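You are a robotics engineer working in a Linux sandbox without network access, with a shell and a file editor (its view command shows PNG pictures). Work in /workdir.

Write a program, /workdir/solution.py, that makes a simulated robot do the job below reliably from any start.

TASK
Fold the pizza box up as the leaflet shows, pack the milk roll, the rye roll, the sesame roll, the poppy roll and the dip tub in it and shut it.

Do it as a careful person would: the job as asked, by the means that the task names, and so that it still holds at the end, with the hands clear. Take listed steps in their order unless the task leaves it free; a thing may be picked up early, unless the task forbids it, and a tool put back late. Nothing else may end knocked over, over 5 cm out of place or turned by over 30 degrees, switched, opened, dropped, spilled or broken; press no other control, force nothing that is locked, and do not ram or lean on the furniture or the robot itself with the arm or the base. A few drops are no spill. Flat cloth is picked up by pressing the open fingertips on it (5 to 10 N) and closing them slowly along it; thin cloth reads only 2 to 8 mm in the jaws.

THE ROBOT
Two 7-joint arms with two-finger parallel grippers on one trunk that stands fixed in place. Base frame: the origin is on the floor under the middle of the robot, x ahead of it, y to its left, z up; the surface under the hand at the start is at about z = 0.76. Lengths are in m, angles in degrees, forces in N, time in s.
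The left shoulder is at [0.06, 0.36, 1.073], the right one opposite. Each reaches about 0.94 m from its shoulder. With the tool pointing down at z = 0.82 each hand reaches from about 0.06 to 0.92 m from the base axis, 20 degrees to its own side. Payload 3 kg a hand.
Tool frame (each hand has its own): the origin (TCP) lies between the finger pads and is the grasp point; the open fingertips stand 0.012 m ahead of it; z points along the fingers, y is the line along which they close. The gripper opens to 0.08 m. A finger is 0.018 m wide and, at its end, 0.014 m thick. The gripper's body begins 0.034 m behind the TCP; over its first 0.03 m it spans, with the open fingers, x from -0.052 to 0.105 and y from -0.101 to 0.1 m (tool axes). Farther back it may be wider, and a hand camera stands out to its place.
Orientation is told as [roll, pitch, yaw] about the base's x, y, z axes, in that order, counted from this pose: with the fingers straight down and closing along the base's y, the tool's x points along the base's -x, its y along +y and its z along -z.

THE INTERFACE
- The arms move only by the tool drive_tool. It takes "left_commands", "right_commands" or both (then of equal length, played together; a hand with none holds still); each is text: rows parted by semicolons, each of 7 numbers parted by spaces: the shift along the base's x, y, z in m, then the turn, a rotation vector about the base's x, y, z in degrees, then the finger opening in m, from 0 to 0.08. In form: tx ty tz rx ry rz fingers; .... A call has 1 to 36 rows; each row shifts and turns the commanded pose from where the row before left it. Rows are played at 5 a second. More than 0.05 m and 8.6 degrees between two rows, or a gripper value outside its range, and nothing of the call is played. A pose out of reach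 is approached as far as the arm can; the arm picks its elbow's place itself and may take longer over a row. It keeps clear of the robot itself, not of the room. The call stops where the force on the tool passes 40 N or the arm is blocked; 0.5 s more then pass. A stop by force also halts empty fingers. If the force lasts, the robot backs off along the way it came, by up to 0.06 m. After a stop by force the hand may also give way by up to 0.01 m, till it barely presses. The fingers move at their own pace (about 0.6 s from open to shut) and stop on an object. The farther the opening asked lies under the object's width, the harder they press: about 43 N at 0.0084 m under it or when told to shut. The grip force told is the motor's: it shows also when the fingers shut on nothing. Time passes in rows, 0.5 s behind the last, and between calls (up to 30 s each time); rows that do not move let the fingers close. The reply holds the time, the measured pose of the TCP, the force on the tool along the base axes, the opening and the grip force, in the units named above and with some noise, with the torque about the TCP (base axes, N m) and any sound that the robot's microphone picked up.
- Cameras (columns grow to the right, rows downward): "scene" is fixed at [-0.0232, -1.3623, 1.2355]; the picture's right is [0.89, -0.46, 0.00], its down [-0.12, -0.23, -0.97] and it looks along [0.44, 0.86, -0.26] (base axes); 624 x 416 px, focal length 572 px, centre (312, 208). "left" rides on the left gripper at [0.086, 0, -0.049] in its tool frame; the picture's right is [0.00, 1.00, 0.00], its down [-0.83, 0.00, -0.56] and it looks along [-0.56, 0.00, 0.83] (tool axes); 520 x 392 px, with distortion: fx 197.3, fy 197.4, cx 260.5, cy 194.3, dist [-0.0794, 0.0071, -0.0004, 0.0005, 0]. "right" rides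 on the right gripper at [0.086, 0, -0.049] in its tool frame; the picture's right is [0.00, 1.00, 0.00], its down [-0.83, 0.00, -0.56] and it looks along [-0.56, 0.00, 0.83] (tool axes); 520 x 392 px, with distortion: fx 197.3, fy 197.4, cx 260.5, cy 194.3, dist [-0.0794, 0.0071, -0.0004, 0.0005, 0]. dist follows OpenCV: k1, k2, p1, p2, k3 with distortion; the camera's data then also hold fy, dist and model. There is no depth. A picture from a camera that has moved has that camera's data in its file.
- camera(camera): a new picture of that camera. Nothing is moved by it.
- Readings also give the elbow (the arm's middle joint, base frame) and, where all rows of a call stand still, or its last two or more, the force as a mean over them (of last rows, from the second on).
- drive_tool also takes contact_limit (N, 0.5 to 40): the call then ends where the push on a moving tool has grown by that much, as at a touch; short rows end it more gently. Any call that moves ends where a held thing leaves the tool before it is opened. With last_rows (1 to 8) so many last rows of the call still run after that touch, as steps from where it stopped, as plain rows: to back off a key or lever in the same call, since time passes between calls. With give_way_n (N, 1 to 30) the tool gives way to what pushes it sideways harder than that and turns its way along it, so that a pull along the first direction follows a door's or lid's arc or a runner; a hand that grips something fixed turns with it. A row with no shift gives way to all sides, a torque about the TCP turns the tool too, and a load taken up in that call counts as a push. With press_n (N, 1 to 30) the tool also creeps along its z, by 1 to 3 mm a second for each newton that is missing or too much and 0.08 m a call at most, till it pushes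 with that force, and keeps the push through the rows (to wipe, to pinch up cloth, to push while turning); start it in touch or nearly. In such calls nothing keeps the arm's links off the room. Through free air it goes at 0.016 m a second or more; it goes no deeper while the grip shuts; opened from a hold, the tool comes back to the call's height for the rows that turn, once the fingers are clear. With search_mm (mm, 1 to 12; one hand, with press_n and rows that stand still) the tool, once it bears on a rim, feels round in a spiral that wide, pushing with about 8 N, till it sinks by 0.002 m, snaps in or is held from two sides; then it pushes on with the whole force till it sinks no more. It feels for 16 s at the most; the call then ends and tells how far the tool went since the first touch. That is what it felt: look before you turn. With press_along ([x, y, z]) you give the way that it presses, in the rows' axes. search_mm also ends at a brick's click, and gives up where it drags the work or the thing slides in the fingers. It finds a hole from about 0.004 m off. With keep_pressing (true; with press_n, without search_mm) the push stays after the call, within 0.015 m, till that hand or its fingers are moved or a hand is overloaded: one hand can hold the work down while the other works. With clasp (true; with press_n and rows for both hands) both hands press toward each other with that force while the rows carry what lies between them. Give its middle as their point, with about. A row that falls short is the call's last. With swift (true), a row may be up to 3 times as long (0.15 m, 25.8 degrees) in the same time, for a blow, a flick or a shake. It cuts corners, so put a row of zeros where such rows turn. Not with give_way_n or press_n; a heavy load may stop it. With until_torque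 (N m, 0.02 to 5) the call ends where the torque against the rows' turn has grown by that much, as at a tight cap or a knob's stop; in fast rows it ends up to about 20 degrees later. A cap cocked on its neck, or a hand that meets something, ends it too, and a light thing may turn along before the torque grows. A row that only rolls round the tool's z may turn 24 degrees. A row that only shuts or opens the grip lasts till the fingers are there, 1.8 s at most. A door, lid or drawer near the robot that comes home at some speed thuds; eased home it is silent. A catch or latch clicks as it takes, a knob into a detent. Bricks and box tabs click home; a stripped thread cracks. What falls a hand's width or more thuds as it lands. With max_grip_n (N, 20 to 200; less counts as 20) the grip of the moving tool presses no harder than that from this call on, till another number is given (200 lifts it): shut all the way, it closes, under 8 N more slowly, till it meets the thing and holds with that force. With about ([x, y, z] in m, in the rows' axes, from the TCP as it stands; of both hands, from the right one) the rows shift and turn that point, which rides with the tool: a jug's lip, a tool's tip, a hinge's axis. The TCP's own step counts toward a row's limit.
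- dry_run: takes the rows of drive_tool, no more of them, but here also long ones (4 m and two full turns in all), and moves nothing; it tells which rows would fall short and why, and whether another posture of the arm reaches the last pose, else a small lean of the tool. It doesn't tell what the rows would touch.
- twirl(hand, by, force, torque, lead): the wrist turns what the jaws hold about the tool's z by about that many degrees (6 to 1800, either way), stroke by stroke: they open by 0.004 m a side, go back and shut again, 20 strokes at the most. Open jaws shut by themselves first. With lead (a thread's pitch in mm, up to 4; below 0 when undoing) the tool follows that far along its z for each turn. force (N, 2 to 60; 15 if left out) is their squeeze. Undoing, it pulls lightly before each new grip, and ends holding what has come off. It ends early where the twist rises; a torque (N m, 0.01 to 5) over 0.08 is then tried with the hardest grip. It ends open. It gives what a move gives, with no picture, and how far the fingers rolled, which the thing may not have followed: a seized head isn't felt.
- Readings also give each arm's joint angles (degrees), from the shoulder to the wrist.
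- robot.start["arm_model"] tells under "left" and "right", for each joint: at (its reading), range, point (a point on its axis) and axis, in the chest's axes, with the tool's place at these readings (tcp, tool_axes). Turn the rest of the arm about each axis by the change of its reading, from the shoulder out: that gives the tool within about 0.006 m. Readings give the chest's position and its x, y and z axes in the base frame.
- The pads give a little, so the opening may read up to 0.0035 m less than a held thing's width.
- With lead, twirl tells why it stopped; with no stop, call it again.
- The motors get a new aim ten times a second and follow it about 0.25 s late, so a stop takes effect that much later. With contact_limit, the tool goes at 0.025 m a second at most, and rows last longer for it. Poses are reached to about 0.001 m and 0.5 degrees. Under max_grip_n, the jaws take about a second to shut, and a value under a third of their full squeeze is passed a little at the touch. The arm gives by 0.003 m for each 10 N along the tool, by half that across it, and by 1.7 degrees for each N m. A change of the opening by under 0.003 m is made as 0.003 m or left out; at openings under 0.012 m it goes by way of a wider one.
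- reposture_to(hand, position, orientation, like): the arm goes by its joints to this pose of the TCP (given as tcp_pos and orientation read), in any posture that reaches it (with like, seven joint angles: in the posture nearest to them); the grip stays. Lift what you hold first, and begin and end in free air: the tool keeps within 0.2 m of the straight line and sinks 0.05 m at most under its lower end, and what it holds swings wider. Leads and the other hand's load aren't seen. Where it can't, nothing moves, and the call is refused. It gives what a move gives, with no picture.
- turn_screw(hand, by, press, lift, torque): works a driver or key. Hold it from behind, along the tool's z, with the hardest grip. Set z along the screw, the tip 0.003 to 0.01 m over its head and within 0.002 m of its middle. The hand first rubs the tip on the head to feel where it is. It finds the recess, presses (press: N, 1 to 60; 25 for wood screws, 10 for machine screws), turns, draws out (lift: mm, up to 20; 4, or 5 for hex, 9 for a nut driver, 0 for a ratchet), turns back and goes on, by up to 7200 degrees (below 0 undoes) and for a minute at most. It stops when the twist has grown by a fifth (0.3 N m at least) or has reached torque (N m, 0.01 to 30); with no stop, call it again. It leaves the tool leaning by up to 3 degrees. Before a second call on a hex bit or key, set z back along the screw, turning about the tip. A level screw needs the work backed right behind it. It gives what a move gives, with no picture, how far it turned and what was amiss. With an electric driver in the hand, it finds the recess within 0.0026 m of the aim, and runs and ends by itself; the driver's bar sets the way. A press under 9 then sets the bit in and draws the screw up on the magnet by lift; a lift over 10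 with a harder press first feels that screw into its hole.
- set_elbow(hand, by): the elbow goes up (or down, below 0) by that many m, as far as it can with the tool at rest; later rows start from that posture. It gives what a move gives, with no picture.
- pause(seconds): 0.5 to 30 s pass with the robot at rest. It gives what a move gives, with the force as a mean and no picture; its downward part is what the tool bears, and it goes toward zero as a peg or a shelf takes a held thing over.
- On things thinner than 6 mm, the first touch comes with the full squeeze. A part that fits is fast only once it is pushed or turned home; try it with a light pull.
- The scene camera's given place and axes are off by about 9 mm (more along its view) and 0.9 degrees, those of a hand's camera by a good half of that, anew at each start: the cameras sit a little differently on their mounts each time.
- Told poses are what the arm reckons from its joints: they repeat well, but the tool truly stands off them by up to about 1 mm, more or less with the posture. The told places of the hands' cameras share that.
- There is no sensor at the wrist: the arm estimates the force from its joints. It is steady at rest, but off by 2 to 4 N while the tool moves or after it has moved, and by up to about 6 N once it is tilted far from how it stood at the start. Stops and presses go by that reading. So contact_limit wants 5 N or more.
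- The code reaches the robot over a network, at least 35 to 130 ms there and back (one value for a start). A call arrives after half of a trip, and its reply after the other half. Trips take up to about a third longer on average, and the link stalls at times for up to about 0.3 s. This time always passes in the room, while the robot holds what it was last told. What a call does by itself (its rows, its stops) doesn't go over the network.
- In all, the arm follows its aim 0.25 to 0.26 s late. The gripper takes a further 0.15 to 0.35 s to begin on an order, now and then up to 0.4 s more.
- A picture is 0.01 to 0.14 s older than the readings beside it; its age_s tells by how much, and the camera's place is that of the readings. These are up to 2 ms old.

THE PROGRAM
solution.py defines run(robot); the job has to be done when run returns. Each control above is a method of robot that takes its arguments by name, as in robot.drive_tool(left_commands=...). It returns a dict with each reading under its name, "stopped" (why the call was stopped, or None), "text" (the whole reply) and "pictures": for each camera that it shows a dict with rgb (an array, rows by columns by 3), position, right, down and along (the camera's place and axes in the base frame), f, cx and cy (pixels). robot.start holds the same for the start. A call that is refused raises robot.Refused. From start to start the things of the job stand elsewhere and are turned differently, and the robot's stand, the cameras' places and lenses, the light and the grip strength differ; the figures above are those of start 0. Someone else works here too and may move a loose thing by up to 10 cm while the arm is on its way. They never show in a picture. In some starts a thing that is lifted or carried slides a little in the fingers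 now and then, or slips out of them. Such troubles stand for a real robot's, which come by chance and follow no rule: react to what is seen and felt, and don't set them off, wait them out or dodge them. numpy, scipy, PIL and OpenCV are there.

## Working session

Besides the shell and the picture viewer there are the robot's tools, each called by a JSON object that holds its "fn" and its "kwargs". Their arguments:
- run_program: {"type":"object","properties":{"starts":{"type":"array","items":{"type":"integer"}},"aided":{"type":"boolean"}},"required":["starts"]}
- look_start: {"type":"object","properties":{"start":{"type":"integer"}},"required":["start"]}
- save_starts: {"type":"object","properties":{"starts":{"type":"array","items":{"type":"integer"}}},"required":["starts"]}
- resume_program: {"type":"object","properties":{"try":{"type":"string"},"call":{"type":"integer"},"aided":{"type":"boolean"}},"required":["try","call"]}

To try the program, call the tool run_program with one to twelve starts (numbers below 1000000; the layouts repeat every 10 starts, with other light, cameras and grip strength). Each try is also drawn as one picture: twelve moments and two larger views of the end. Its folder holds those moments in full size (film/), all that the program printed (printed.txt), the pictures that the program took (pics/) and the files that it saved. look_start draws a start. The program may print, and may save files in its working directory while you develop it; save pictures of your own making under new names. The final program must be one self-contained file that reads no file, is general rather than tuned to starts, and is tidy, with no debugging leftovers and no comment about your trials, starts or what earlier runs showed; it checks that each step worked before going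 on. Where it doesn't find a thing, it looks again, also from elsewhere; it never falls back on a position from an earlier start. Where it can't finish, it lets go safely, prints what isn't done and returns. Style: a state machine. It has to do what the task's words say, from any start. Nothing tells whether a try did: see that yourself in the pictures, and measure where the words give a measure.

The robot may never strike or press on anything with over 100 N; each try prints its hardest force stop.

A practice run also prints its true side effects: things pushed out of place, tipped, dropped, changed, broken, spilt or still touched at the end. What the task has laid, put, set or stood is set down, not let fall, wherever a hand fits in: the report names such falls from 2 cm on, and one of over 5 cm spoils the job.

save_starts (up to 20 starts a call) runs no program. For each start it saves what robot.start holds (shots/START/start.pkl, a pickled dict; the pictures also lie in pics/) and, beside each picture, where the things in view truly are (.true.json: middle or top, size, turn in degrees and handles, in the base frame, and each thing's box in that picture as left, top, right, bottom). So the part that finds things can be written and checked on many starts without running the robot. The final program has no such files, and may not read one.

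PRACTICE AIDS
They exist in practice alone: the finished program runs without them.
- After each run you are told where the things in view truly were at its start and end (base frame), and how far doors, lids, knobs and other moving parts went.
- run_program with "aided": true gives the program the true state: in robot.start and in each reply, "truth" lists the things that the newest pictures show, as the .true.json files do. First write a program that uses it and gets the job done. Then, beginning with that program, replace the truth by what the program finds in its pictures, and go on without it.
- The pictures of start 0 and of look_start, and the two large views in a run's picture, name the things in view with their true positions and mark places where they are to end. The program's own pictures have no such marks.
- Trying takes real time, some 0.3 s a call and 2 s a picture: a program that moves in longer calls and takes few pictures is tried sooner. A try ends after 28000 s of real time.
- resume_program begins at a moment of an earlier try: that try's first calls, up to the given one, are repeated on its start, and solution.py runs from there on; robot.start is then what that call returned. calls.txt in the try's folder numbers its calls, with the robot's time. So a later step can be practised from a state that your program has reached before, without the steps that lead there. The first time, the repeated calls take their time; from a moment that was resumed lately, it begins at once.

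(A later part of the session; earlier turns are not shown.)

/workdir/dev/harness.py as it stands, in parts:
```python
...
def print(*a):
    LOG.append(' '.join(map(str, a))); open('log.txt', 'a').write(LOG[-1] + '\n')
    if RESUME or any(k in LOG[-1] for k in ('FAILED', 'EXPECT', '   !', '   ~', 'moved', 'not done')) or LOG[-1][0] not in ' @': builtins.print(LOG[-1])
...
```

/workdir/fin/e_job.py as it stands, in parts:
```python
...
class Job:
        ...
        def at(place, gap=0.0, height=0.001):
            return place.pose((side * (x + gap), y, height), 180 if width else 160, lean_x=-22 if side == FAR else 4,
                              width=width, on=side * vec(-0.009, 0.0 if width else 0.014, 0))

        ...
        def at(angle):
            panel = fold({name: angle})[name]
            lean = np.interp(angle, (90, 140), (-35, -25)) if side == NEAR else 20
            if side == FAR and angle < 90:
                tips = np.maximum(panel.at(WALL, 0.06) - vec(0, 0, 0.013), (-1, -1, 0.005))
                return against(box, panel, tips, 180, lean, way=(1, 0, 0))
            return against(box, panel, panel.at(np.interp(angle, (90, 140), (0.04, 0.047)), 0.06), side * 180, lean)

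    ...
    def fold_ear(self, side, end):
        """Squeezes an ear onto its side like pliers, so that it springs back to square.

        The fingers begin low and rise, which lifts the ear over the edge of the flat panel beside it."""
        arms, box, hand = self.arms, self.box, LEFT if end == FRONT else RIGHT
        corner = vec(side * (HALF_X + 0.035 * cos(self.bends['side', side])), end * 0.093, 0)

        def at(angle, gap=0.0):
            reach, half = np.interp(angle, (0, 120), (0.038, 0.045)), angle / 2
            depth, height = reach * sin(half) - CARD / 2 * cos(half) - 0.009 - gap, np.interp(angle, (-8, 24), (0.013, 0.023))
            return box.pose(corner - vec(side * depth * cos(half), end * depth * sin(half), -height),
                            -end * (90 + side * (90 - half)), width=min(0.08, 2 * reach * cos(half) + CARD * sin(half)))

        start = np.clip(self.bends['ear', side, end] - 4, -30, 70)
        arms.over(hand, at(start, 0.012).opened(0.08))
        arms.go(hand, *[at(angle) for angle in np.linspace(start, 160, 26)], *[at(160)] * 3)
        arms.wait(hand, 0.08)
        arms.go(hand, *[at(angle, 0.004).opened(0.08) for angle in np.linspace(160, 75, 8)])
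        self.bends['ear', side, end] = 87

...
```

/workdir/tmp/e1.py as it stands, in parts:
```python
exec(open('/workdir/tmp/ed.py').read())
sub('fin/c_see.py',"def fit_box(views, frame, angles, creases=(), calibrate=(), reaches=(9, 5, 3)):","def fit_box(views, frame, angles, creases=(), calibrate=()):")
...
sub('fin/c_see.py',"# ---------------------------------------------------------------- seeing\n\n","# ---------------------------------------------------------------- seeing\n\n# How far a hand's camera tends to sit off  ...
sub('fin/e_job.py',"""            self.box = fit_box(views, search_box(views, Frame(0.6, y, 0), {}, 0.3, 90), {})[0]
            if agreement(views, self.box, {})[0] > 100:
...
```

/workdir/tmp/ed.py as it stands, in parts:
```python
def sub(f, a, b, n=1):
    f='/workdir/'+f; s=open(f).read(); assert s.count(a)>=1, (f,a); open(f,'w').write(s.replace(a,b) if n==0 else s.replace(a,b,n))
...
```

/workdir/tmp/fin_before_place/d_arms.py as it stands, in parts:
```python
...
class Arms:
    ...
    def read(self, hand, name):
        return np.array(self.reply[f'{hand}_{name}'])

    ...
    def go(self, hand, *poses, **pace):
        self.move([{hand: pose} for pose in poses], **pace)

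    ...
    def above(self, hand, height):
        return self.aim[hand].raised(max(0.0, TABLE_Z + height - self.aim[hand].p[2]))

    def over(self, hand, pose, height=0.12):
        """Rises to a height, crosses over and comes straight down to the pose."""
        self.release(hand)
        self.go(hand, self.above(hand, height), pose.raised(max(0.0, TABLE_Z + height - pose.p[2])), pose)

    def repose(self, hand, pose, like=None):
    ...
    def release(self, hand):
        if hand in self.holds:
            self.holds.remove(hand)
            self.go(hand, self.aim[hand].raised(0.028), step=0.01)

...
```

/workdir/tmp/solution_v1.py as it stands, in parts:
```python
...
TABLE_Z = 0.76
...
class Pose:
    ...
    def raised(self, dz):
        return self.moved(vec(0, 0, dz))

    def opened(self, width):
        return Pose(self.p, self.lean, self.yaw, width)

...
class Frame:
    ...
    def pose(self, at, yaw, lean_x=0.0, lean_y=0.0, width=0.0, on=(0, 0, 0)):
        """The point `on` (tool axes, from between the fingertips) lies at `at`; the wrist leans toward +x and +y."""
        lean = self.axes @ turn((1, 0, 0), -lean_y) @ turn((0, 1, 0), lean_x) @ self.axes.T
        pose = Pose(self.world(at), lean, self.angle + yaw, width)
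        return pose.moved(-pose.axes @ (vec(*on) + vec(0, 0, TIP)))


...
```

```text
truly, at the end (base frame, m): pizza box wall top middle [0.514, -0.013, 0.815], turned to 87.2 degrees (shut 90.0, open 0.0); pizza box lid middle [0.511, -0.113, 0.814], turned to 92.8 degrees (shut 90.0, open 0.0); pizza box lid flap middle [0.513, -0.021, 0.791], turned to 86.9 degrees (shut 90.0, open 0.0); pizza box inner wall middle [0.514, -0.017, 0.789], turned to 92.0 degrees (shut 90.0, open 0.0); pizza box front wall middle [0.514, -0.01, 0.788], turned to 89.5 degrees (shut 90.0, open 0.0); pizza box right lid wing middle [0.425, -0.107, 0.793], turned to 93.2 degrees (shut 90.0, open 0.0); pizza box right side middle [0.419, -0.104, 0.788], turned to 89.4 degrees (shut 90.0, open 0.0); pizza box left side middle [0.602, -0.109, 0.788], turned to 90.0 degrees (shut 90.0, open 0.0); pizza box back wall middle [0.508, -0.204, 0.788], turned to 87.7 degrees (shut 90.0, open 0.0); bread board middle [0.48, 0.202, 0.764], turned -88.0 degrees; pizza box leaflet middle [0.78, 0.26, 0.893], turned -75.0 degrees
truly, parts that move: pizza box left side turns from 90 (shut) to 0 (open) degrees: 0 at the start, -0.1 to 156.8 on the way, 90 at the end; pizza box front wall turns from 90 (shut) to 0 (open) degrees: -0 at the start, -0.1 to 90.5 on the way, 89.5 at the end; pizza box left front ear turns from 90 (shut) to 0 (open) degrees: -0 at the start, -64.6 to 162.6 on the way, 89.6 at the end; pizza box wall top turns from 90 (shut) to 0 (open) degrees: -0 at the start, -0.1 to 98 on the way, 87.2 at the end; pizza box back wall turns from 90 (shut) to 0 (open) degrees: -0 at the start, -0.1 to 90.5 on the way, 87.7 at the end; pizza box right side turns from 90 (shut) to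 0 (open) degrees: 0 at the start, 0 to 155.3 on the way, 89.4 at the end; pizza box inner wall turns from 90 (shut) to 0 (open) degrees: -0 at the start, -0 to 111.2 on the way, 92 at the end; pizza box left back ear turns from 90 (shut) to 0 (open) degrees: 0 at the start, -55.6 to 161.6 on the way, 89.5 at the end

start 2007: the program ran to its end; ended at 834 s after 443 calls; force stops 0; side effects: none; picture: runs/100_start2007/film.png
truly, at the start (base frame, m): pizza box middle [0.586, -0.151, 0.761], turned -171.0 degrees; milk roll middle [0.487, 0.222, 0.782], turned -90.0 degrees; pizza box inside top [0.587, -0.153, 0.763], turned -171.0 degrees; rye roll middle [0.487, 0.138, 0.781], turned -65.0 degrees; sesame roll middle [0.573, 0.222, 0.781], turned -40.0 degrees; poppy roll middle [0.573, 0.138, 0.781], turned -15.0 degrees; dip tub middle [0.667, 0.129, 0.773], turned -85.0 degrees; pizza box left side middle [0.703, -0.132, 0.761], turned to 0.0 degrees (shut 90.0, open 0.0); pizza box back wall middle [0.606, -0.273, 0.761], turned to -0.0 degrees (shut 90.0, open 0.0); pizza box left back ear middle [0.723, -0.253, 0.761], turned to 0.0 degrees (shut 90.0, open 0.0); pizza box front wall middle [0.566, -0.029, 0.761], turned to -0.0 degrees (shut 90.0, open 0.0); pizza box left front ear middle [0.683, -0.011, 0.761], turned to -0.0 degrees (shut 90.0, open 0.0); pizza box right side middle [0.47, -0.17, 0.761], turned to 0.0 degrees (shut 90.0, open 0.0); pizza box right back ear middle [0.49, -0.291, 0.761], turned to 0.0 degrees (shut 90.0, open 0.0); pizza box wall top middle [0.561, 0.0, 0.761], turned to -0.0 degrees (shut 90.0, open 0.0); pizza box lid middle [0.626, -0.389, 0.761], turned to 0.0 degrees (shut 90.0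, open 0.0)
truly, at the end (base frame, m): pizza box middle [0.519, -0.107, 0.761], turned -180.0 degrees; pizza box wall top middle [0.519, -0.014, 0.815], turned to 87.8 degrees (shut 90.0, open 0.0); pizza box lid middle [0.519, -0.114, 0.814], turned to 92.9 degrees (shut 90.0, open 0.0); pizza box lid flap middle [0.519, -0.022, 0.791], turned to 86.8 degrees (shut 90.0, open 0.0); pizza box inner wall middle [0.519, -0.018, 0.789], turned to 91.5 degrees (shut 90.0, open 0.0); pizza box front wall middle [0.519, -0.011, 0.788], turned to 89.5 degrees (shut 90.0, open 0.0); pizza box right lid wing middle [0.433, -0.111, 0.793], turned to 92.3 degrees (shut 90.0, open 0.0); pizza box right side middle [0.427, -0.107, 0.788], turned to 89.9 degrees (shut 90.0, open 0.0); pizza box left side middle [0.611, -0.107, 0.788], turned to 89.6 degrees (shut 90.0, open 0.0); pizza box back wall middle [0.519, -0.205, 0.788], turned to 87.6 degrees (shut 90.0, open 0.0); bread board middle [0.53, 0.18, 0.764], turned -90.0 degrees
truly, parts that move: pizza box left side turns from 90 (shut) to 0 (open) degrees: 0 at the start, -0.1 to 156.3 on the way, 89.6 at the end; pizza box back wall turns from 90 (shut) to 0 (open) degrees: -0 at the start, -0.7 to 90.5 on the way, 87.6 at the end; pizza box left back ear turns from 90 (shut) to 0 (open) degrees: 0 at the start, -54.7 to 162.4 on the way, 89.5 at the end; pizza box front wall turns from 90 (shut) to 0 (open) degrees: -0 at the start, -0.4 to 90.5 on the way, 89.5 at the end; pizza box left front ear turns from 90 (shut) to 0 (open) degrees: -0 at the start, -63.2 to 162.8 on the way, 89.6 at the end; pizza box right side turns from 90 (shut) to 0 (open) degrees: 0 at the start, 0 to 155.5 on the way, 89.9 at the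 end; pizza box right back ear turns from 90 (shut) to 0 (open) degrees: 0 at the start, -60.4 to 162.9 on the way, 89.5 at the end; pizza box wall top turns from 90 (shut) to 0 (open) degrees: -0 at the start, -0 to 97.9 on the way, 87.8 at the end

start 2008: the program ran to its end; ended at 793 s after 428 calls; force stops 0; side effects: none; picture: runs/100_start2008/film.png
truly, at the start (base frame, m): pizza box middle [0.614, -0.149, 0.761], turned -175.0 degrees; milk roll middle [0.479, 0.215, 0.782], turned -83.0 degrees; pizza box inside top [0.614, -0.15, 0.763], turned -175.0 degrees; rye roll middle [0.49, 0.132, 0.781], turned -58.0 degrees; sesame roll middle [0.564, 0.226, 0.781], turned -33.0 degrees; poppy roll middle [0.575, 0.143, 0.781], turned -8.0 degrees; dip tub middle [0.668, 0.147, 0.773], turned -91.0 degrees; pizza box right side middle [0.496, -0.158, 0.761], turned to 0.0 degrees (shut 90.0, open 0.0); bread board middle [0.527, 0.179, 0.764], turned -83.0 degrees; pizza box right front ear middle [0.486, -0.036, 0.761], turned to -0.0 degrees (shut 90.0, open 0.0); pizza box right back ear middle [0.506, -0.28, 0.761], turned to 0.0 degrees (shut 90.0, open 0.0); pizza box front wall middle [0.603, -0.026, 0.761], turned to -0.0 degrees (shut 90.0, open 0.0); pizza box back wall middle [0.624, -0.271, 0.761], turned to -0.0 degrees (shut 90.0, open 0.0); pizza box wall top middle [0.601, 0.004, 0.761], turned to -0.0 degrees (shut 90.0, open 0.0); pizza box inner wall middle [0.599, 0.033, 0.761], turned to -0.0 degrees (shut 90.0, open 0.0); pizza box left side middle [0.731, -0.139, 0.761], turned to 0.0 degrees (shut 90.0, open 0.0)
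truly, at the end (base frame, m): pizza box wall top middle [0.516, -0.011, 0.815], turned to 86.6 degrees (shut 90.0, open 0.0); pizza box lid middle [0.517, -0.112, 0.814], turned to 92.8 degrees (shut 90.0, open 0.0); pizza box lid flap middle [0.516, -0.019, 0.791], turned to 86.9 degrees (shut 90.0, open 0.0); pizza box inner wall middle [0.516, -0.015, 0.789], turned to 92.6 degrees (shut 90.0, open 0.0); pizza box front wall middle [0.516, -0.008, 0.788], turned to 89.5 degrees (shut 90.0, open 0.0); pizza box right lid wing middle [0.43, -0.108, 0.793], turned to 91.4 degrees (shut 90.0, open 0.0); pizza box left lid wing middle [0.603, -0.108, 0.793], turned to 91.3 degrees (shut 90.0, open 0.0); pizza box right side middle [0.425, -0.105, 0.788], turned to 89.9 degrees (shut 90.0, open 0.0); pizza box left side middle [0.608, -0.104, 0.788], turned to 89.9 degrees (shut 90.0, open 0.0); pizza box back wall middle [0.517, -0.202, 0.788], turned to 87.6 degrees (shut 90.0, open 0.0); bread board middle [0.527, 0.179, 0.764], turned -83.0 degrees
truly, parts that move: pizza box right side turns from 90 (shut) to 0 (open) degrees: 0 at the start, 0 to 155.2 on the way, 89.9 at the end; pizza box right front ear turns from 90 (shut) to 0 (open) degrees: -0 at the start, -52.3 to 163.1 on the way, 89.6 at the end; pizza box right back ear turns from 90 (shut) to 0 (open) degrees: 0 at the start, -59.7 to 162 on the way, 89.5 at the end; pizza box front wall turns from 90 (shut) to 0 (open) degrees: -0 at the start, -0.4 to 90.5 on the way, 89.5 at the end; pizza box back wall turns from 90 (shut) to 0 (open) degrees: -0 at the start, -0.1 to 90.5 on the way, 87.6 at the end; pizza box wall top turns from 90 (shut) to 0 (open) degrees: -0 at the start, -0 to 97.6 on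 the way, 86.6 at the end; pizza box inner wall turns from 90 (shut) to 0 (open) degrees: -0 at the start, -0 to 112.2 on the way, 92.6 at the end; pizza box left side turns from 90 (shut) to 0 (open) degrees: 0 at the start, -0.1 to 156.3 on the way, 89.9 at the end

start 2009: the program ran to its end; ended at 834 s after 443 calls; force stops 0; side effects: none; picture: runs/100_start2009/film.png
truly, at the start (base frame, m): pizza box middle [0.676, -0.15, 0.761], turned -165.0 degrees; milk roll middle [0.584, 0.204, 0.782], turned -92.0 degrees; pizza box inside top [0.676, -0.152, 0.763], turned -165.0 degrees; rye roll middle [0.581, 0.12, 0.781], turned -67.0 degrees; sesame roll middle [0.67, 0.201, 0.781], turned -42.0 degrees; poppy roll middle [0.667, 0.117, 0.781], turned -17.0 degrees; dip tub middle [0.766, 0.131, 0.773], turned -91.0 degrees; pizza box right side middle [0.562, -0.182, 0.761], turned to 0.0 degrees (shut 90.0, open 0.0); pizza box right front ear middle [0.529, -0.064, 0.761], turned to -0.0 degrees (shut 90.0, open 0.0); pizza box front wall middle [0.643, -0.032, 0.761], turned to -0.0 degrees (shut 90.0, open 0.0); pizza box right back ear middle [0.594, -0.3, 0.761], turned to 0.0 degrees (shut 90.0, open 0.0); pizza box wall top middle [0.635, -0.003, 0.761], turned to -0.0 degrees (shut 90.0, open 0.0); pizza box inner wall middle [0.627, 0.026, 0.761], turned to -0.0 degrees (shut 90.0, open 0.0); pizza box back wall middle [0.708, -0.269, 0.761], turned to -0.0 degrees (shut 90.0, open 0.0); bread board middle [0.626, 0.161, 0.764], turned -92.0 degrees; pizza box left side middle [0.79, -0.119, 0.761], turned to 0.0 degrees (shut 90.0, open 0.0)
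truly, at the end (base frame, m): pizza box wall top middle [0.617, -0.011, 0.815], turned to 86.8 degrees (shut 90.0, open 0.0); pizza box lid middle [0.616, -0.111, 0.813], turned to 93.0 degrees (shut 90.0, open 0.0); pizza box lid flap middle [0.617, -0.019, 0.79], turned to 86.8 degrees (shut 90.0, open 0.0); pizza box inner wall middle [0.617, -0.014, 0.789], turned to 92.4 degrees (shut 90.0, open 0.0); pizza box front wall middle [0.617, -0.007, 0.788], turned to 89.5 degrees (shut 90.0, open 0.0); pizza box right lid wing middle [0.532, -0.107, 0.793], turned to 98.9 degrees (shut 90.0, open 0.0); pizza box right side middle [0.525, -0.104, 0.788], turned to 89.7 degrees (shut 90.0, open 0.0); pizza box left side middle [0.708, -0.105, 0.788], turned to 89.9 degrees (shut 90.0, open 0.0); pizza box back wall middle [0.616, -0.202, 0.788], turned to 87.7 degrees (shut 90.0, open 0.0); bread board middle [0.626, 0.161, 0.764], turned -92.0 degrees
truly, parts that move: pizza box right side turns from 90 (shut) to 0 (open) degrees: 0 at the start, 0 to 155.6 on the way, 89.7 at the end; pizza box right front ear turns from 90 (shut) to 0 (open) degrees: -0 at the start, -53 to 161.8 on the way, 89.6 at the end; pizza box front wall turns from 90 (shut) to 0 (open) degrees: -0 at the start, -0.1 to 90.5 on the way, 89.5 at the end; pizza box right back ear turns from 90 (shut) to 0 (open) degrees: 0 at the start, -60.6 to 162.8 on the way, 89.5 at the end; pizza box wall top turns from 90 (shut) to 0 (open) degrees: -0 at the start, -0 to 97.2 on the way, 86.8 at the end; pizza box inner wall turns from 90 (shut) to 0 (open) degrees: -0 at the start, -0 to 111.8 on the way, 92.4 at the end; pizza box back wall turns from 90 (shut) to 0 (open) degrees: -0 at the start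, -1.2 to 90.5 on the way, 87.7 at the end; pizza box left side turns from 90 (shut) to 0 (open) degrees: 0 at the start, -0.1 to 156.6 on the way, 89.9 at the end

start 2011: the program ran to its end; ended at 794 s after 448 calls; force stops 0; side effects: none; picture: runs/100_start2011/film.png
truly, at the start (base frame, m): pizza box middle [0.627, -0.154, 0.761], turned 165.0 degrees; milk roll middle [0.487, 0.222, 0.782], turned -90.0 degrees; pizza box inside top [0.626, -0.155, 0.763], turned 165.0 degrees; rye roll middle [0.487, 0.138, 0.781], turned -65.0 degrees; sesame roll middle [0.573, 0.222, 0.781], turned -40.0 degrees; poppy roll middle [0.573, 0.138, 0.781], turned -15.0 degrees; dip tub middle [0.671, 0.109, 0.773], turned -81.0 degrees; bread board middle [0.53, 0.18, 0.764], turned -90.0 degrees; pizza box leaflet middle [0.83, 0.26, 0.893], turned -75.0 degrees; pizza box right side middle [0.513, -0.124, 0.761], turned to 0.0 degrees (shut 90.0, open 0.0); pizza box right front ear middle [0.543, -0.005, 0.761], turned to -0.0 degrees (shut 90.0, open 0.0); pizza box right back ear middle [0.482, -0.243, 0.761], turned to 0.0 degrees (shut 90.0, open 0.0); pizza box front wall middle [0.658, -0.034, 0.761], turned to -0.0 degrees (shut 90.0, open 0.0); pizza box back wall middle [0.596, -0.273, 0.761], turned to -0.0 degrees (shut 90.0, open 0.0); pizza box wall top middle [0.665, -0.005, 0.761], turned to -0.0 degrees (shut 90.0, open 0.0); pizza box inner wall middle [0.673, 0.023, 0.761], turned to -0.0 degrees (shut 90.0, open 0.0)
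truly, at the end (base frame, m): pizza box middle [0.516, -0.105, 0.761], turned -180.0 degrees; pizza box wall top middle [0.516, -0.011, 0.815], turned to 87.1 degrees (shut 90.0, open 0.0); pizza box lid middle [0.516, -0.112, 0.814], turned to 92.9 degrees (shut 90.0, open 0.0); pizza box lid flap middle [0.516, -0.02, 0.791], turned to 86.9 degrees (shut 90.0, open 0.0); pizza box inner wall middle [0.516, -0.015, 0.789], turned to 92.2 degrees (shut 90.0, open 0.0); pizza box front wall middle [0.516, -0.008, 0.788], turned to 89.5 degrees (shut 90.0, open 0.0); pizza box right side middle [0.424, -0.105, 0.788], turned to 89.7 degrees (shut 90.0, open 0.0); pizza box left lid wing middle [0.603, -0.108, 0.793], turned to 90.8 degrees (shut 90.0, open 0.0); pizza box left side middle [0.608, -0.105, 0.788], turned to 90.0 degrees (shut 90.0, open 0.0); pizza box back wall middle [0.516, -0.203, 0.788], turned to 87.6 degrees (shut 90.0, open 0.0); bread board middle [0.53, 0.18, 0.764], turned -90.0 degrees
truly, parts that move: pizza box right side turns from 90 (shut) to 0 (open) degrees: 0 at the start, 0 to 155.2 on the way, 89.7 at the end; pizza box right front ear turns from 90 (shut) to 0 (open) degrees: -0 at the start, -52.2 to 162.1 on the way, 89.6 at the end; pizza box right back ear turns from 90 (shut) to 0 (open) degrees: 0 at the start, -59.3 to 162.6 on the way, 89.5 at the end; pizza box front wall turns from 90 (shut) to 0 (open) degrees: -0 at the start, -0.3 to 90.5 on the way, 89.5 at the end; pizza box back wall turns from 90 (shut) to 0 (open) degrees: -0 at the start, -0.1 to 90.5 on the way, 87.6 at the end; pizza box wall top turns from 90 (shut) to 0 (open) degrees: -0 at the start, -0 to 97.6 on the way, 87.1 at the end; pizza box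 inner wall turns from 90 (shut) to 0 (open) degrees: -0 at the start, -0 to 114.5 on the way, 92.2 at the end; pizza box left side turns from 90 (shut) to 0 (open) degrees: 0 at the start, -0.1 to 156.6 on the way, 90 at the end

start 2014: the program ran to its end; ended at 816 s after 441 calls; force stops 0; side effects: none; picture: runs/100_start2014/film.png
truly, at the start (base frame, m): pizza box middle [0.563, -0.32, 0.761], turned -164.0 degrees; milk roll middle [0.487, 0.072, 0.782], turned -90.0 degrees; pizza box inside top [0.564, -0.322, 0.763], turned -164.0 degrees; rye roll middle [0.487, -0.012, 0.781], turned -65.0 degrees; sesame roll middle [0.573, 0.072, 0.781], turned -40.0 degrees; poppy roll middle [0.573, -0.012, 0.781], turned -15.0 degrees; dip tub middle [0.666, -0.012, 0.773], turned -77.0 degrees; bread board middle [0.53, 0.03, 0.764], turned -90.0 degrees; pizza box inner wall middle [0.514, -0.144, 0.761], turned to 0.0 degrees (shut 90.0, open 0.0); pizza box wall top middle [0.522, -0.173, 0.761], turned to -0.0 degrees (shut 90.0, open 0.0); pizza box back wall middle [0.596, -0.439, 0.761], turned to -0.0 degrees (shut 90.0, open 0.0); pizza box right back ear middle [0.482, -0.47, 0.761], turned to 0.0 degrees (shut 90.0, open 0.0); pizza box right side middle [0.449, -0.352, 0.761], turned to 0.0 degrees (shut 90.0, open 0.0); pizza box front wall middle [0.53, -0.201, 0.761], turned to -0.0 degrees (shut 90.0, open 0.0); pizza box right front ear middle [0.417, -0.234, 0.761], turned to -0.0 degrees (shut 90.0, open 0.0); pizza box left back ear middle [0.71, -0.407, 0.761], turned to 0.0 degrees (shut 90.0, open 0.0)
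truly, at the end (base frame, m): pizza box wall top middle [0.518, -0.091, 0.815], turned to 87.1 degrees (shut 90.0, open 0.0); pizza box lid middle [0.517, -0.192, 0.813], turned to 93.1 degrees (shut 90.0, open 0.0); pizza box lid flap middle [0.518, -0.099, 0.79], turned to 86.6 degrees (shut 90.0, open 0.0); pizza box inner wall middle [0.518, -0.095, 0.789], turned to 92.1 degrees (shut 90.0, open 0.0); pizza box front wall middle [0.518, -0.088, 0.788], turned to 89.5 degrees (shut 90.0, open 0.0); pizza box right lid wing middle [0.431, -0.188, 0.792], turned to 91.8 degrees (shut 90.0, open 0.0); pizza box right side middle [0.426, -0.184, 0.788], turned to 89.9 degrees (shut 90.0, open 0.0); pizza box left lid wing middle [0.603, -0.189, 0.792], turned to 92.4 degrees (shut 90.0, open 0.0); pizza box left side middle [0.609, -0.185, 0.788], turned to 90.0 degrees (shut 90.0, open 0.0); pizza box back wall middle [0.517, -0.282, 0.788], turned to 87.7 degrees (shut 90.0, open 0.0); bread board middle [0.53, 0.03, 0.764], turned -90.0 degrees; pizza box leaflet middle [0.83, 0.11, 0.893], turned -75.0 degrees
truly, parts that move: pizza box inner wall turns from 90 (shut) to 0 (open) degrees: 0 at the start, 0 to 109.1 on the way, 92.1 at the end; pizza box wall top turns from 90 (shut) to 0 (open) degrees: -0 at the start, -0 to 97.2 on the way, 87.1 at the end; pizza box back wall turns from 90 (shut) to 0 (open) degrees: -0 at the start, -0.1 to 90.5 on the way, 87.7 at the end; pizza box right back ear turns from 90 (shut) to 0 (open) degrees: 0 at the start, -60.7 to 162.8 on the way, 89.5 at the end; pizza box right side turns from 90 (shut) to 0 (open) degrees: 0 at the start, 0 to 155.5 on the way, 89.9 at the end; pizza box front wall turns from 90 (shut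) to 0 (open) degrees: -0 at the start, -0.6 to 90.5 on the way, 89.5 at the end; pizza box right front ear turns from 90 (shut) to 0 (open) degrees: -0 at the start, -53 to 161.1 on the way, 89.6 at the end; pizza box left back ear turns from 90 (shut) to 0 (open) degrees: 0 at the start, -55.3 to 162.8 on the way, 89.5 at the end
```

```bash
cd /workdir && ls runs/100_start2000 runs/100_start2000/pics | tail -22; tail -42 runs/100_start2000/calls.txt | cut -c1-110; cat runs/100_start*/printed.txt
```

```text
424_left.json
424_left.png
429_left.json
429_left.png
432_left.json
432_left.png
435_left.json
435_left.png
445_left.json
445_left.png
451_left.json
451_left.png
455_left.json
455_left.png
456_right.json
456_right.png
472_left.json
472_left.png
480_left.json
480_left.png
481_right.json
481_right.png
389 746.7 s pause
390 747.8 s pause
391 749.0 s pause
392 750.1 s pause
393 751.3 s pause
394 752.9 s drive_tool
395 753.9 s drive_tool
396 754.1 s camera
397 757.1 s drive_tool
398 759.0 s drive_tool
399 761.8 s drive_tool
400 764.5 s drive_tool
401 764.6 s camera
402 766.4 s drive_tool
403 767.3 s reposture_to
404 768.1 s reposture_to
405 768.3 s camera
406 768.4 s camera
407 773.3 s reposture_to
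408 775.8 s drive_tool
409 777.4 s drive_tool
410 785.3 s drive_tool
411 788.4 s drive_tool
412 789.4 s drive_tool
413 791.0 s drive_tool
414 793.5 s drive_tool
415 794.7 s drive_tool
416 798.0 s drive_tool
417 801.4 s drive_tool
418 802.8 s drive_tool
419 804.6 s drive_tool
420 806.1 s drive_tool
421 806.2 s camera
422 807.4 s drive_tool
423 810.6 s drive_tool
424 812.3 s drive_tool
425 813.3 s drive_tool
426 818.0 s drive_tool
427 818.9 s reposture_to
428 822.8 s reposture_to
429 823.0 s camera
430 823.1 s camera
back_ears: stopped in row 20 (right hand): the force on the tool passed its limit at 40 N (the readings are from after the stop)
```

```bash
cd /workdir && cat > dev/verify.py <<'E'
"""verify.py RUN: for each start the last look into the open box, and the last two views of the shut box."""
import sys, glob
from PIL import Image, ImageDraw
runs = sorted(glob.glob(f'/workdir/runs/{sys.argv[1]}_start*'))
W, H = 260, 196
sheet = Image.new('RGB', (W * 6, H * ((len(runs) + 1) // 2)))
for i, run in enumerate(runs):
    pics = sorted(glob.glob(run + '/pics/*.png'), key=lambda p: int(p.split('/')[-1].split('_')[0]))
    for k, (p, crop) in enumerate(((pics[-6], (130, 90, 390, 286)), (pics[-2], (100, 60, 420, 301)), (pics[-1], (100, 60, 420, 301)))):
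        im = Image.open(p).crop(crop).resize((W, H)); ImageDraw.Draw(im).text((3, 3), run.split('start')[1] + ' ' + p.split('/')[-1], fill='yellow')
        sheet.paste(im, ((i % 2 * 3 + k) * W, i // 2 * H))
sheet.save('/workdir/tmp/v.png')
E
python dev/verify.py 100
```

```text
(no output)
```

View /workdir/tmp/v.png

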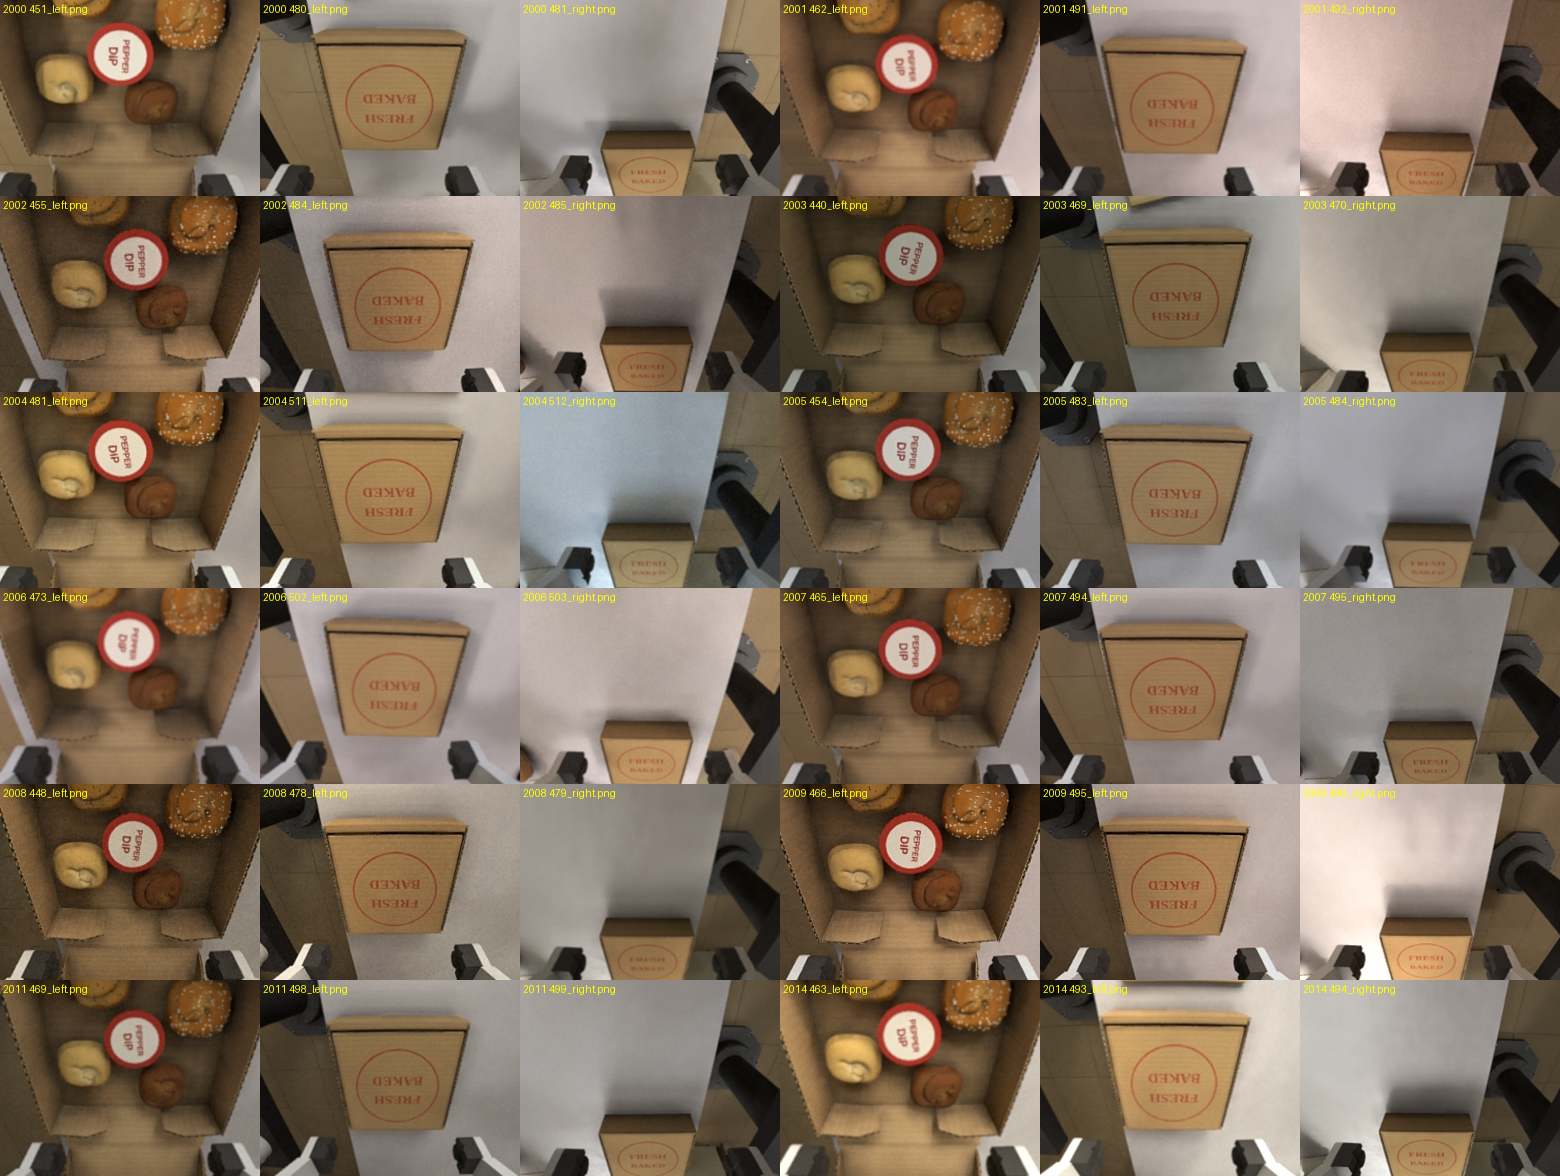

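```bash
cd /workdir && python - <<'E'
import glob
from PIL import Image, ImageDraw
runs = sorted(glob.glob('/workdir/runs/100_start*'))
W,H=300,300
sheet = Image.new('RGB',(W*4,H*3))
for i,run in enumerate(runs):
    pics = sorted(glob.glob(run+'/pics/*.png'), key=lambda p:int(p.split('/')[-1].split('_')[0]))
    im=Image.open(pics[-6]).crop((110,0,410,300)); ImageDraw.Draw(im).text((3,3),run.split('start')[1],fill='yellow'); sheet.paste(im,(i%4*W,i//4*H))
sheet.save('tmp/v.png')
E
sed -n '95,135p' runs/100_start2004/calls.txt | cut -c1-160; ls runs/100_start2004/pics | grep png | sed -n '14,34p' | tr '\n' ' '; ls runs/100_start2004 runs/100_start2004/film
```

```text
95 168.7 s reposture_to
96 168.7 s camera
97 170.5 s drive_tool
98 174.7 s drive_tool
99 177.0 s drive_tool
100 178.8 s drive_tool
101 180.7 s drive_tool
102 182.5 s drive_tool
103 184.9 s drive_tool
104 185.9 s reposture_to
105 186.8 s reposture_to
106 186.9 s camera
107 186.9 s camera
108 191.8 s drive_tool
109 194.0 s drive_tool
110 194.9 s drive_tool
111 195.7 s drive_tool
112 196.5 s drive_tool
113 197.2 s drive_tool
114 199.0 s drive_tool
115 201.2 s drive_tool
116 202.1 s drive_tool
117 202.9 s drive_tool
118 204.1 s drive_tool
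119 208.9 s drive_tool
120 210.4 s drive_tool
121 211.2 s drive_tool
122 212.8 s drive_tool
123 213.7 s drive_tool
124 217.3 s drive_tool
125 218.1 s reposture_to
126 218.9 s reposture_to
127 218.9 s camera
128 219.0 s camera
129 224.6 s drive_tool
130 226.8 s drive_tool
131 227.8 s drive_tool
132 228.5 s drive_tool
133 229.3 s drive_tool
134 230.1 s drive_tool
135 232.0 s drive_tool
042_left.png 045_left.png 047_left.png 066_left.png 067_right.png 094_left.png 095_right.png 119_right.png 131_left.png 132_right.png 154_left.png 155_right.png 182_right.png 193_left.png 194_right.png 211_left.png 221_left.png 222_right.png 236_left.png 261_left.png 262_right.png runs/100_start2004:
calls.txt
film
film.png
pics
printed.txt
solution.py

runs/100_start2004/film:
00_0s.png
01_42s.png
02_68s.png
03_108s.png
04_156s.png
05_197s.png
06_280s.png
07_350s.png
08_488s.png
09_672s.png
10_746s.png
11_829s.png
```

View /workdir/tmp/v.png

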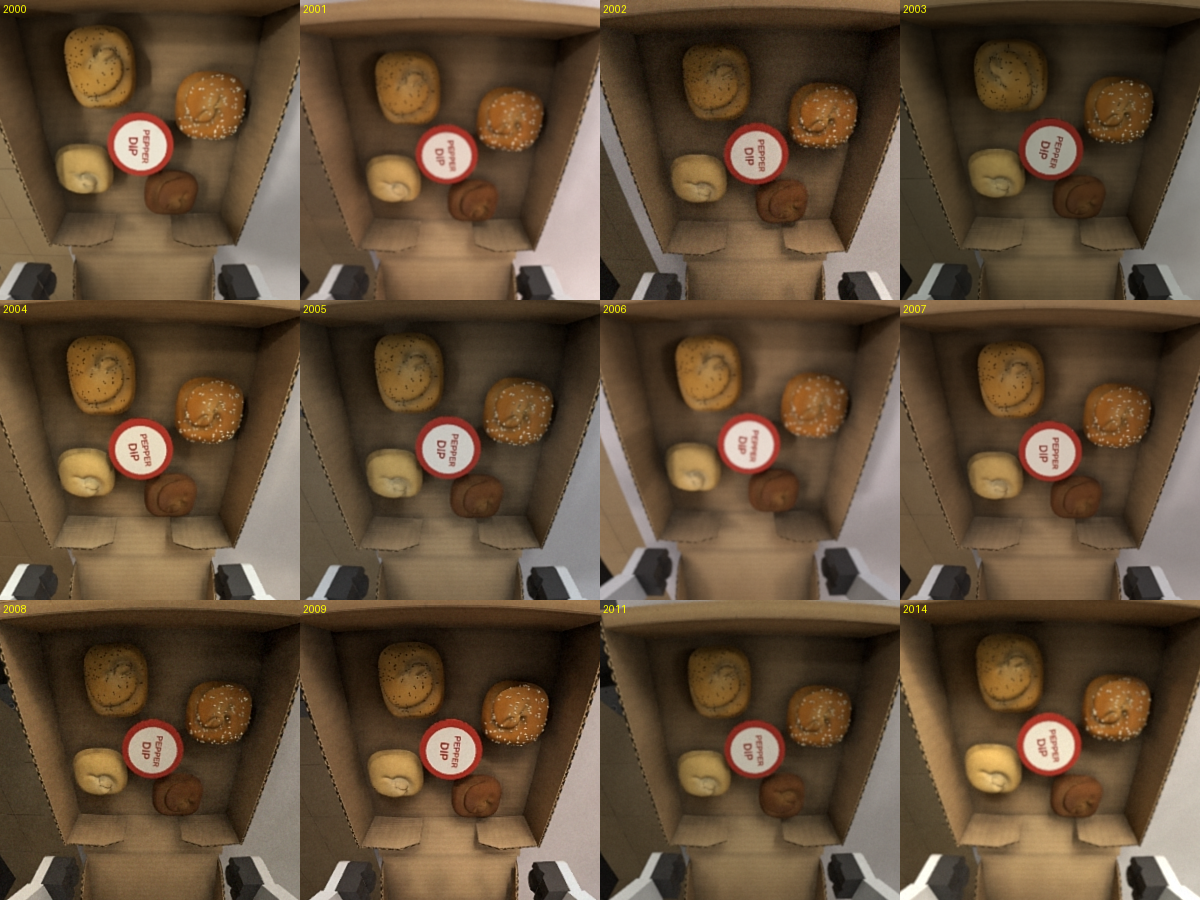

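```bash
cd /workdir && python - <<'E'
from PIL import Image
r='runs/100_start2004/pics/'
names=['119_right','131_left','132_right','154_left','155_right','182_right']
s=Image.new('RGB',(520*3,392*2))
for i,n in enumerate(names): s.paste(Image.open(r+n+'.png'),(i%3*520,i//3*392))
s.save('tmp/v.png')
E
```

```text
(no output)
```

View /workdir/tmp/v.png

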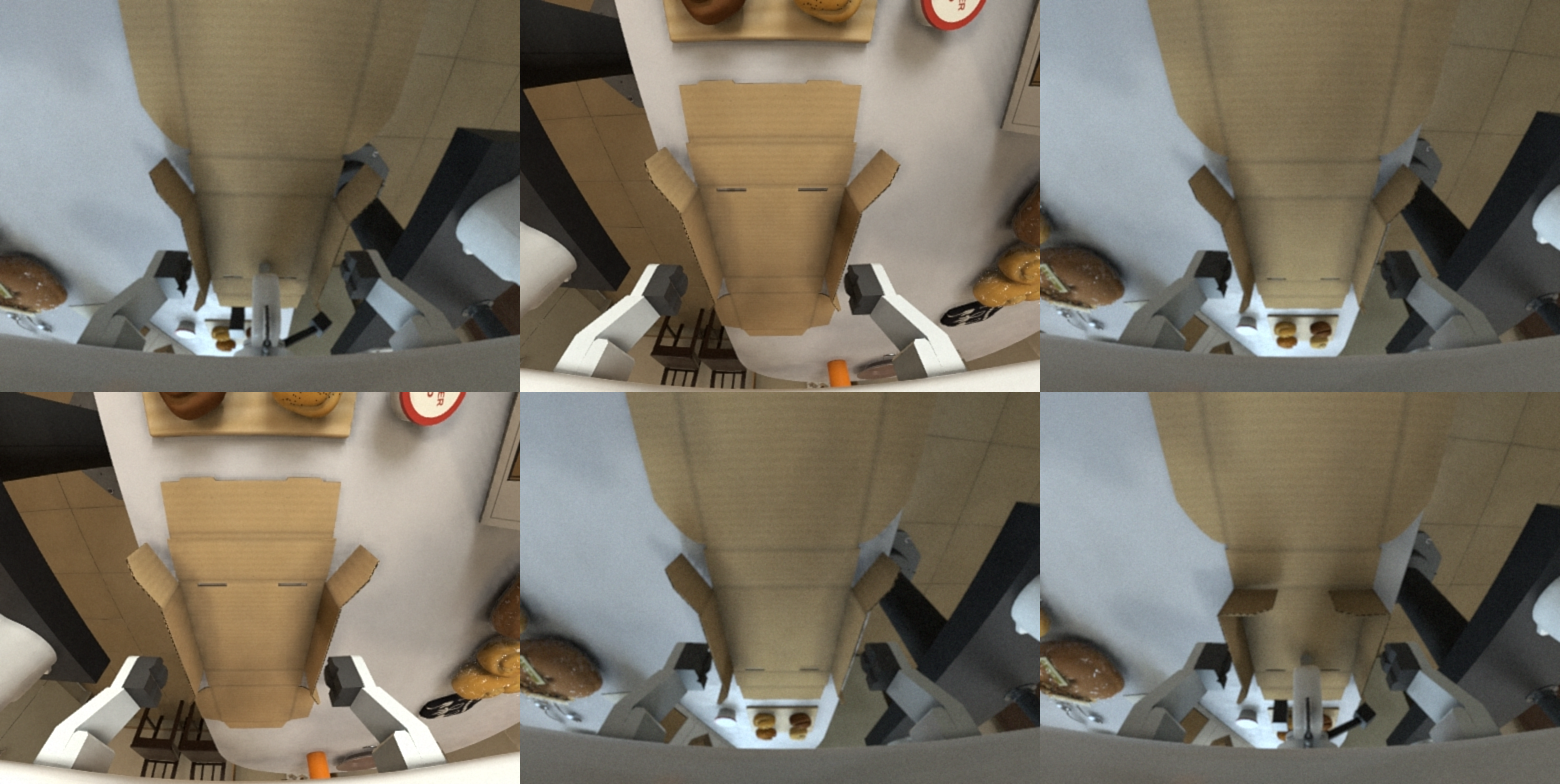

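```bash
cd /workdir && cat > solution.py <<'E'
def run(robot):
    print(robot.start['text'][:1500])
    T = {}
    for c in ('scene', 'right', 'left'):
        T.update({t['name']: t for t in robot.camera(camera=c).get('truth', [])})
    for k, t in T.items():
        if 'pizza box' in k and 'leaflet' not in k: print(k, t.get('centre'), t.get('yaw'), t.get('now'), t.get('pivot'))
E
```

```text
(no output)
```

{"fn": "resume_program", "kwargs": {"try": "100_start2004", "call": 119, "aided": true}}

```text
start 2004: the program ran to its end; ended at 209 s after 3 calls; force stops 1, the hardest at 40 N; side effects: roll box is still touched; roll box front is still touched; roll box roll is still touched; picture: runs/101_start2004/film.png
truly, at the start (base frame, m): pizza box middle [0.563, -0.32, 0.761], turned -164.0 degrees; milk roll middle [0.487, 0.072, 0.782], turned -90.0 degrees; pizza box inside top [0.564, -0.322, 0.763], turned -164.0 degrees; rye roll middle [0.487, -0.012, 0.781], turned -65.0 degrees; sesame roll middle [0.573, 0.072, 0.781], turned -40.0 degrees; poppy roll middle [0.573, -0.012, 0.781], turned -15.0 degrees; dip tub middle [0.666, -0.011, 0.773], turned -77.0 degrees; pizza box right side middle [0.449, -0.352, 0.761], turned to 0.0 degrees (shut 90.0, open 0.0); pizza box right front ear middle [0.417, -0.234, 0.761], turned to -0.0 degrees (shut 90.0, open 0.0); pizza box front wall middle [0.53, -0.201, 0.761], turned to -0.0 degrees (shut 90.0, open 0.0); pizza box right back ear middle [0.483, -0.47, 0.761], turned to 0.0 degrees (shut 90.0, open 0.0); pizza box wall top middle [0.522, -0.172, 0.761], turned to -0.0 degrees (shut 90.0, open 0.0); pizza box inner wall middle [0.514, -0.144, 0.761], turned to 0.0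 degrees (shut 90.0, open 0.0); pizza box back wall middle [0.596, -0.439, 0.761], turned to -0.0 degrees (shut 90.0, open 0.0)
truly, at the end (base frame, m): pizza box middle [0.531, -0.293, 0.761], turned -180.0 degrees; pizza box inside top [0.531, -0.294, 0.763], turned -180.0 degrees; poppy roll middle [0.573, -0.012, 0.781], turned -15.0 degrees; dip tub middle [0.666, -0.011, 0.773], turned -77.0 degrees; pizza box front wall middle [0.53, -0.169, 0.761], turned to -0.0 degrees (shut 90.0, open 0.0); pizza box left back ear middle [0.637, -0.412, 0.788], turned to -27.5 degrees (shut 90.0, open 0.0); pizza box wall top middle [0.53, -0.139, 0.762], turned to 0.3 degrees (shut 90.0, open 0.0); pizza box inner wall middle [0.53, -0.11, 0.762], turned to -0.0 degrees (shut 90.0, open 0.0); pizza box left side middle [0.623, -0.292, 0.788], turned to 88.9 degrees (shut 90.0, open 0.0); pizza box right front ear middle [0.425, -0.173, 0.787], turned to -25.3 degrees (shut 90.0, open 0.0); pizza box left front ear middle [0.637, -0.174, 0.788], turned to -31.1 degrees (shut 90.0, open 0.0); pizza box back wall middle [0.531, -0.416, 0.762], turned to 0.7 degrees (shut 90.0, open 0.0); pizza box right side middle [0.438, -0.293, 0.788], turned to 87.6 degrees (shut 90.0, open 0.0); pizza box left lid wing middle [0.639, -0.537, 0.762], turned to 1.2 degrees (shut 90.0, open 0.0); pizza box lid middle [0.531, -0.534, 0.762], turned to -0.8 degrees (shut 90.0, open 0.0); bread board middle [0.53, 0.03, 0.764], turned -90.0 degrees
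truly, parts that move: pizza box right side turns from 90 (shut) to 0 (open) degrees: 0 at the start, 0 to 155.3 on the way, 87.6 at the end; pizza box right front ear turns from 90 (shut) to 0 (open) degrees: -0 at the start, -52.2 to -0 on the way, -25.3 at the end; pizza box front wall turns from 90 (shut) to 0 (open) degrees: -0 at the start, -0.1 to 0.2 on the way, -0 at the end; pizza box right back ear turns from 90 (shut) to 0 (open) degrees: 0 at the start, -59.4 to 0 on the way, -28.1 at the end; pizza box wall top turns from 90 (shut) to 0 (open) degrees: -0 at the start, -0 to 0.3 on the way, 0.3 at the end; pizza box inner wall turns from 90 (shut) to 0 (open) degrees: 0 at the start, 0 to 0 on the way, -0 at the end; pizza box back wall turns from 90 (shut) to 0 (open) degrees: -0 at the start, -0.1 to 9.1 on the way, 0.7 at the end; pizza box left front ear turns from 90 (shut) to 0 (open) degrees: -0 at the start, -63.8 to 0.2 on the way, -31.1 at the end
time_s: 208.9
left_tcp_pos: [0.5264, -0.1931, 0.7751]
left_orientation: [0.0, -0.3, -0.1]
left_contact_force: [0.4, 1.2, 2.6]
left_ft_torque: [-0.08, 0.2, -0.04]
left_gripper_width: 0.0802
left_finger_force: 0.1
left_joint angles: [32.9, 56.7, 22.1, 80.0, -25.3, 48.0, 62.9]
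left_elbow: [0.3, 0.168, 1.1832]
right_tcp_pos: [0.6524, -0.3741, 0.7914]
right_orientation: [0.2, -0.1, -164.2]
right_contact_force: [-1.4, -0.5, 0.0]
right_ft_torque: [0.09, -0.29, -0.07]
right_gripper_width: 0.0798
right_finger_force: 0.1
right_joint angles: [-62.5, 68.1, 67.1, 110.9, -75.7, 62.1, -155.3]
right_elbow: [0.2679, -0.5949, 1.161]
right joints allow a turn about the tool's z of: [320.0, -50.0]
chest position: [0.0, -0.0001, 1.0731]
chest axes: [[1.0, 0.0, 0.0], [0.0, 1.0, -0.0001], [0.0, 0.0001, 1.0]]
stops so far: 1, the hardest at 40 N
stopped in row 20 (right hand): the force on the tool passed its limit at 40 N (the readings are from after the stop); the commanded pose is now the measured one
pizza box [0.531, -0.293, 0.761] -180.0 None None
pizza box inside None -180.0 None None
pizza box front wall [0.53, -0.169, 0.761] None -0.0 [0.53, -0.196, 0.762]
pizza box left back ear [0.637, -0.412, 0.788] None -27.5 [0.623, -0.386, 0.789]
pizza box wall top [0.53, -0.139, 0.762] None 0.3 [0.53, -0.143, 0.761]
pizza box inner wall [0.53, -0.11, 0.762] None -0.0 [0.53, -0.136, 0.762]
pizza box left side [0.623, -0.292, 0.788] None 88.9 [0.622, -0.292, 0.761]
pizza box right front ear [0.425, -0.173, 0.787] None -25.3 [0.438, -0.2, 0.789]
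pizza box left front ear [0.637, -0.174, 0.788] None -31.1 [0.622, -0.199, 0.789]
pizza box back wall [0.531, -0.416, 0.762] None 0.7 [0.531, -0.389, 0.761]
pizza box right side [0.438, -0.293, 0.788] None 87.6 [0.439, -0.293, 0.761]
pizza box left lid wing [0.639, -0.537, 0.762] None 1.2 [0.618, -0.534, 0.762]
pizza box lid [0.531, -0.534, 0.762] None -0.8 [0.531, -0.442, 0.762]
```

```bash
cd /workdir && python - <<'E'
exec(open('/workdir/tmp/ed.py').read())
sub('fin/d_arms.py','''        """Rises to a height, crosses over and comes straight down to the pose."""
        self.release(hand)
        self.go(hand, self.above(hand, height), pose.raised(max(0.0, TABLE_Z + height - pose.p[2])), pose)
''','''        """Rises to a height, crosses over, lets the lagging arm catch up and comes straight down to the pose."""
        self.release(hand)
        top = pose.raised(max(0.0, TABLE_Z + height - pose.p[2]))
        self.go(hand, self.above(hand, height), top, top, top, pose)
''')
sub('fin/e_job.py',"arms.over(hand, at(start, 0.012).opened(0.08))\n        arms.go(hand, *[at(angle) for angle in np.linspace(start, 160, 26)]",
 "arms.over(hand, at(start, 0.016).opened(0.08))\n        arms.go(hand, at(start, 0.008), *[at(angle) for angle in np.linspace(start, 160, 26)]")
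E
python dev/dry.py 0123456789 | grep -v "^time\|inner_wall\|lock_tabs\|^flap" | tr '\n' ' '; python mk.py final; cp solution.py tmp/solution_v2.py; diff tmp/solution_v1.py solution.py
```

```text
== layout 0 == layout 1 == layout 2 == layout 3 == layout 4 == layout 5 == layout 6 == layout 7 == layout 8 == layout 9 672c672
<         """Rises to a height, crosses over and comes straight down to the pose."""
---
>         """Rises to a height, crosses over, lets the lagging arm catch up and comes straight down to the pose."""
674c674,675
<         self.go(hand, self.above(hand, height), pose.raised(max(0.0, TABLE_Z + height - pose.p[2])), pose)
---
>         top = pose.raised(max(0.0, TABLE_Z + height - pose.p[2]))
>         self.go(hand, self.above(hand, height), top, top, top, pose)
1038,1039c1039,1040
<         arms.over(hand, at(start, 0.012).opened(0.08))
<         arms.go(hand, *[at(angle) for angle in np.linspace(start, 160, 26)], *[at(160)] * 3)
---
>         arms.over(hand, at(start, 0.016).opened(0.08))
>         arms.go(hand, at(start, 0.008), *[at(angle) for angle in np.linspace(start, 160, 26)], *[at(160)] * 3)
```

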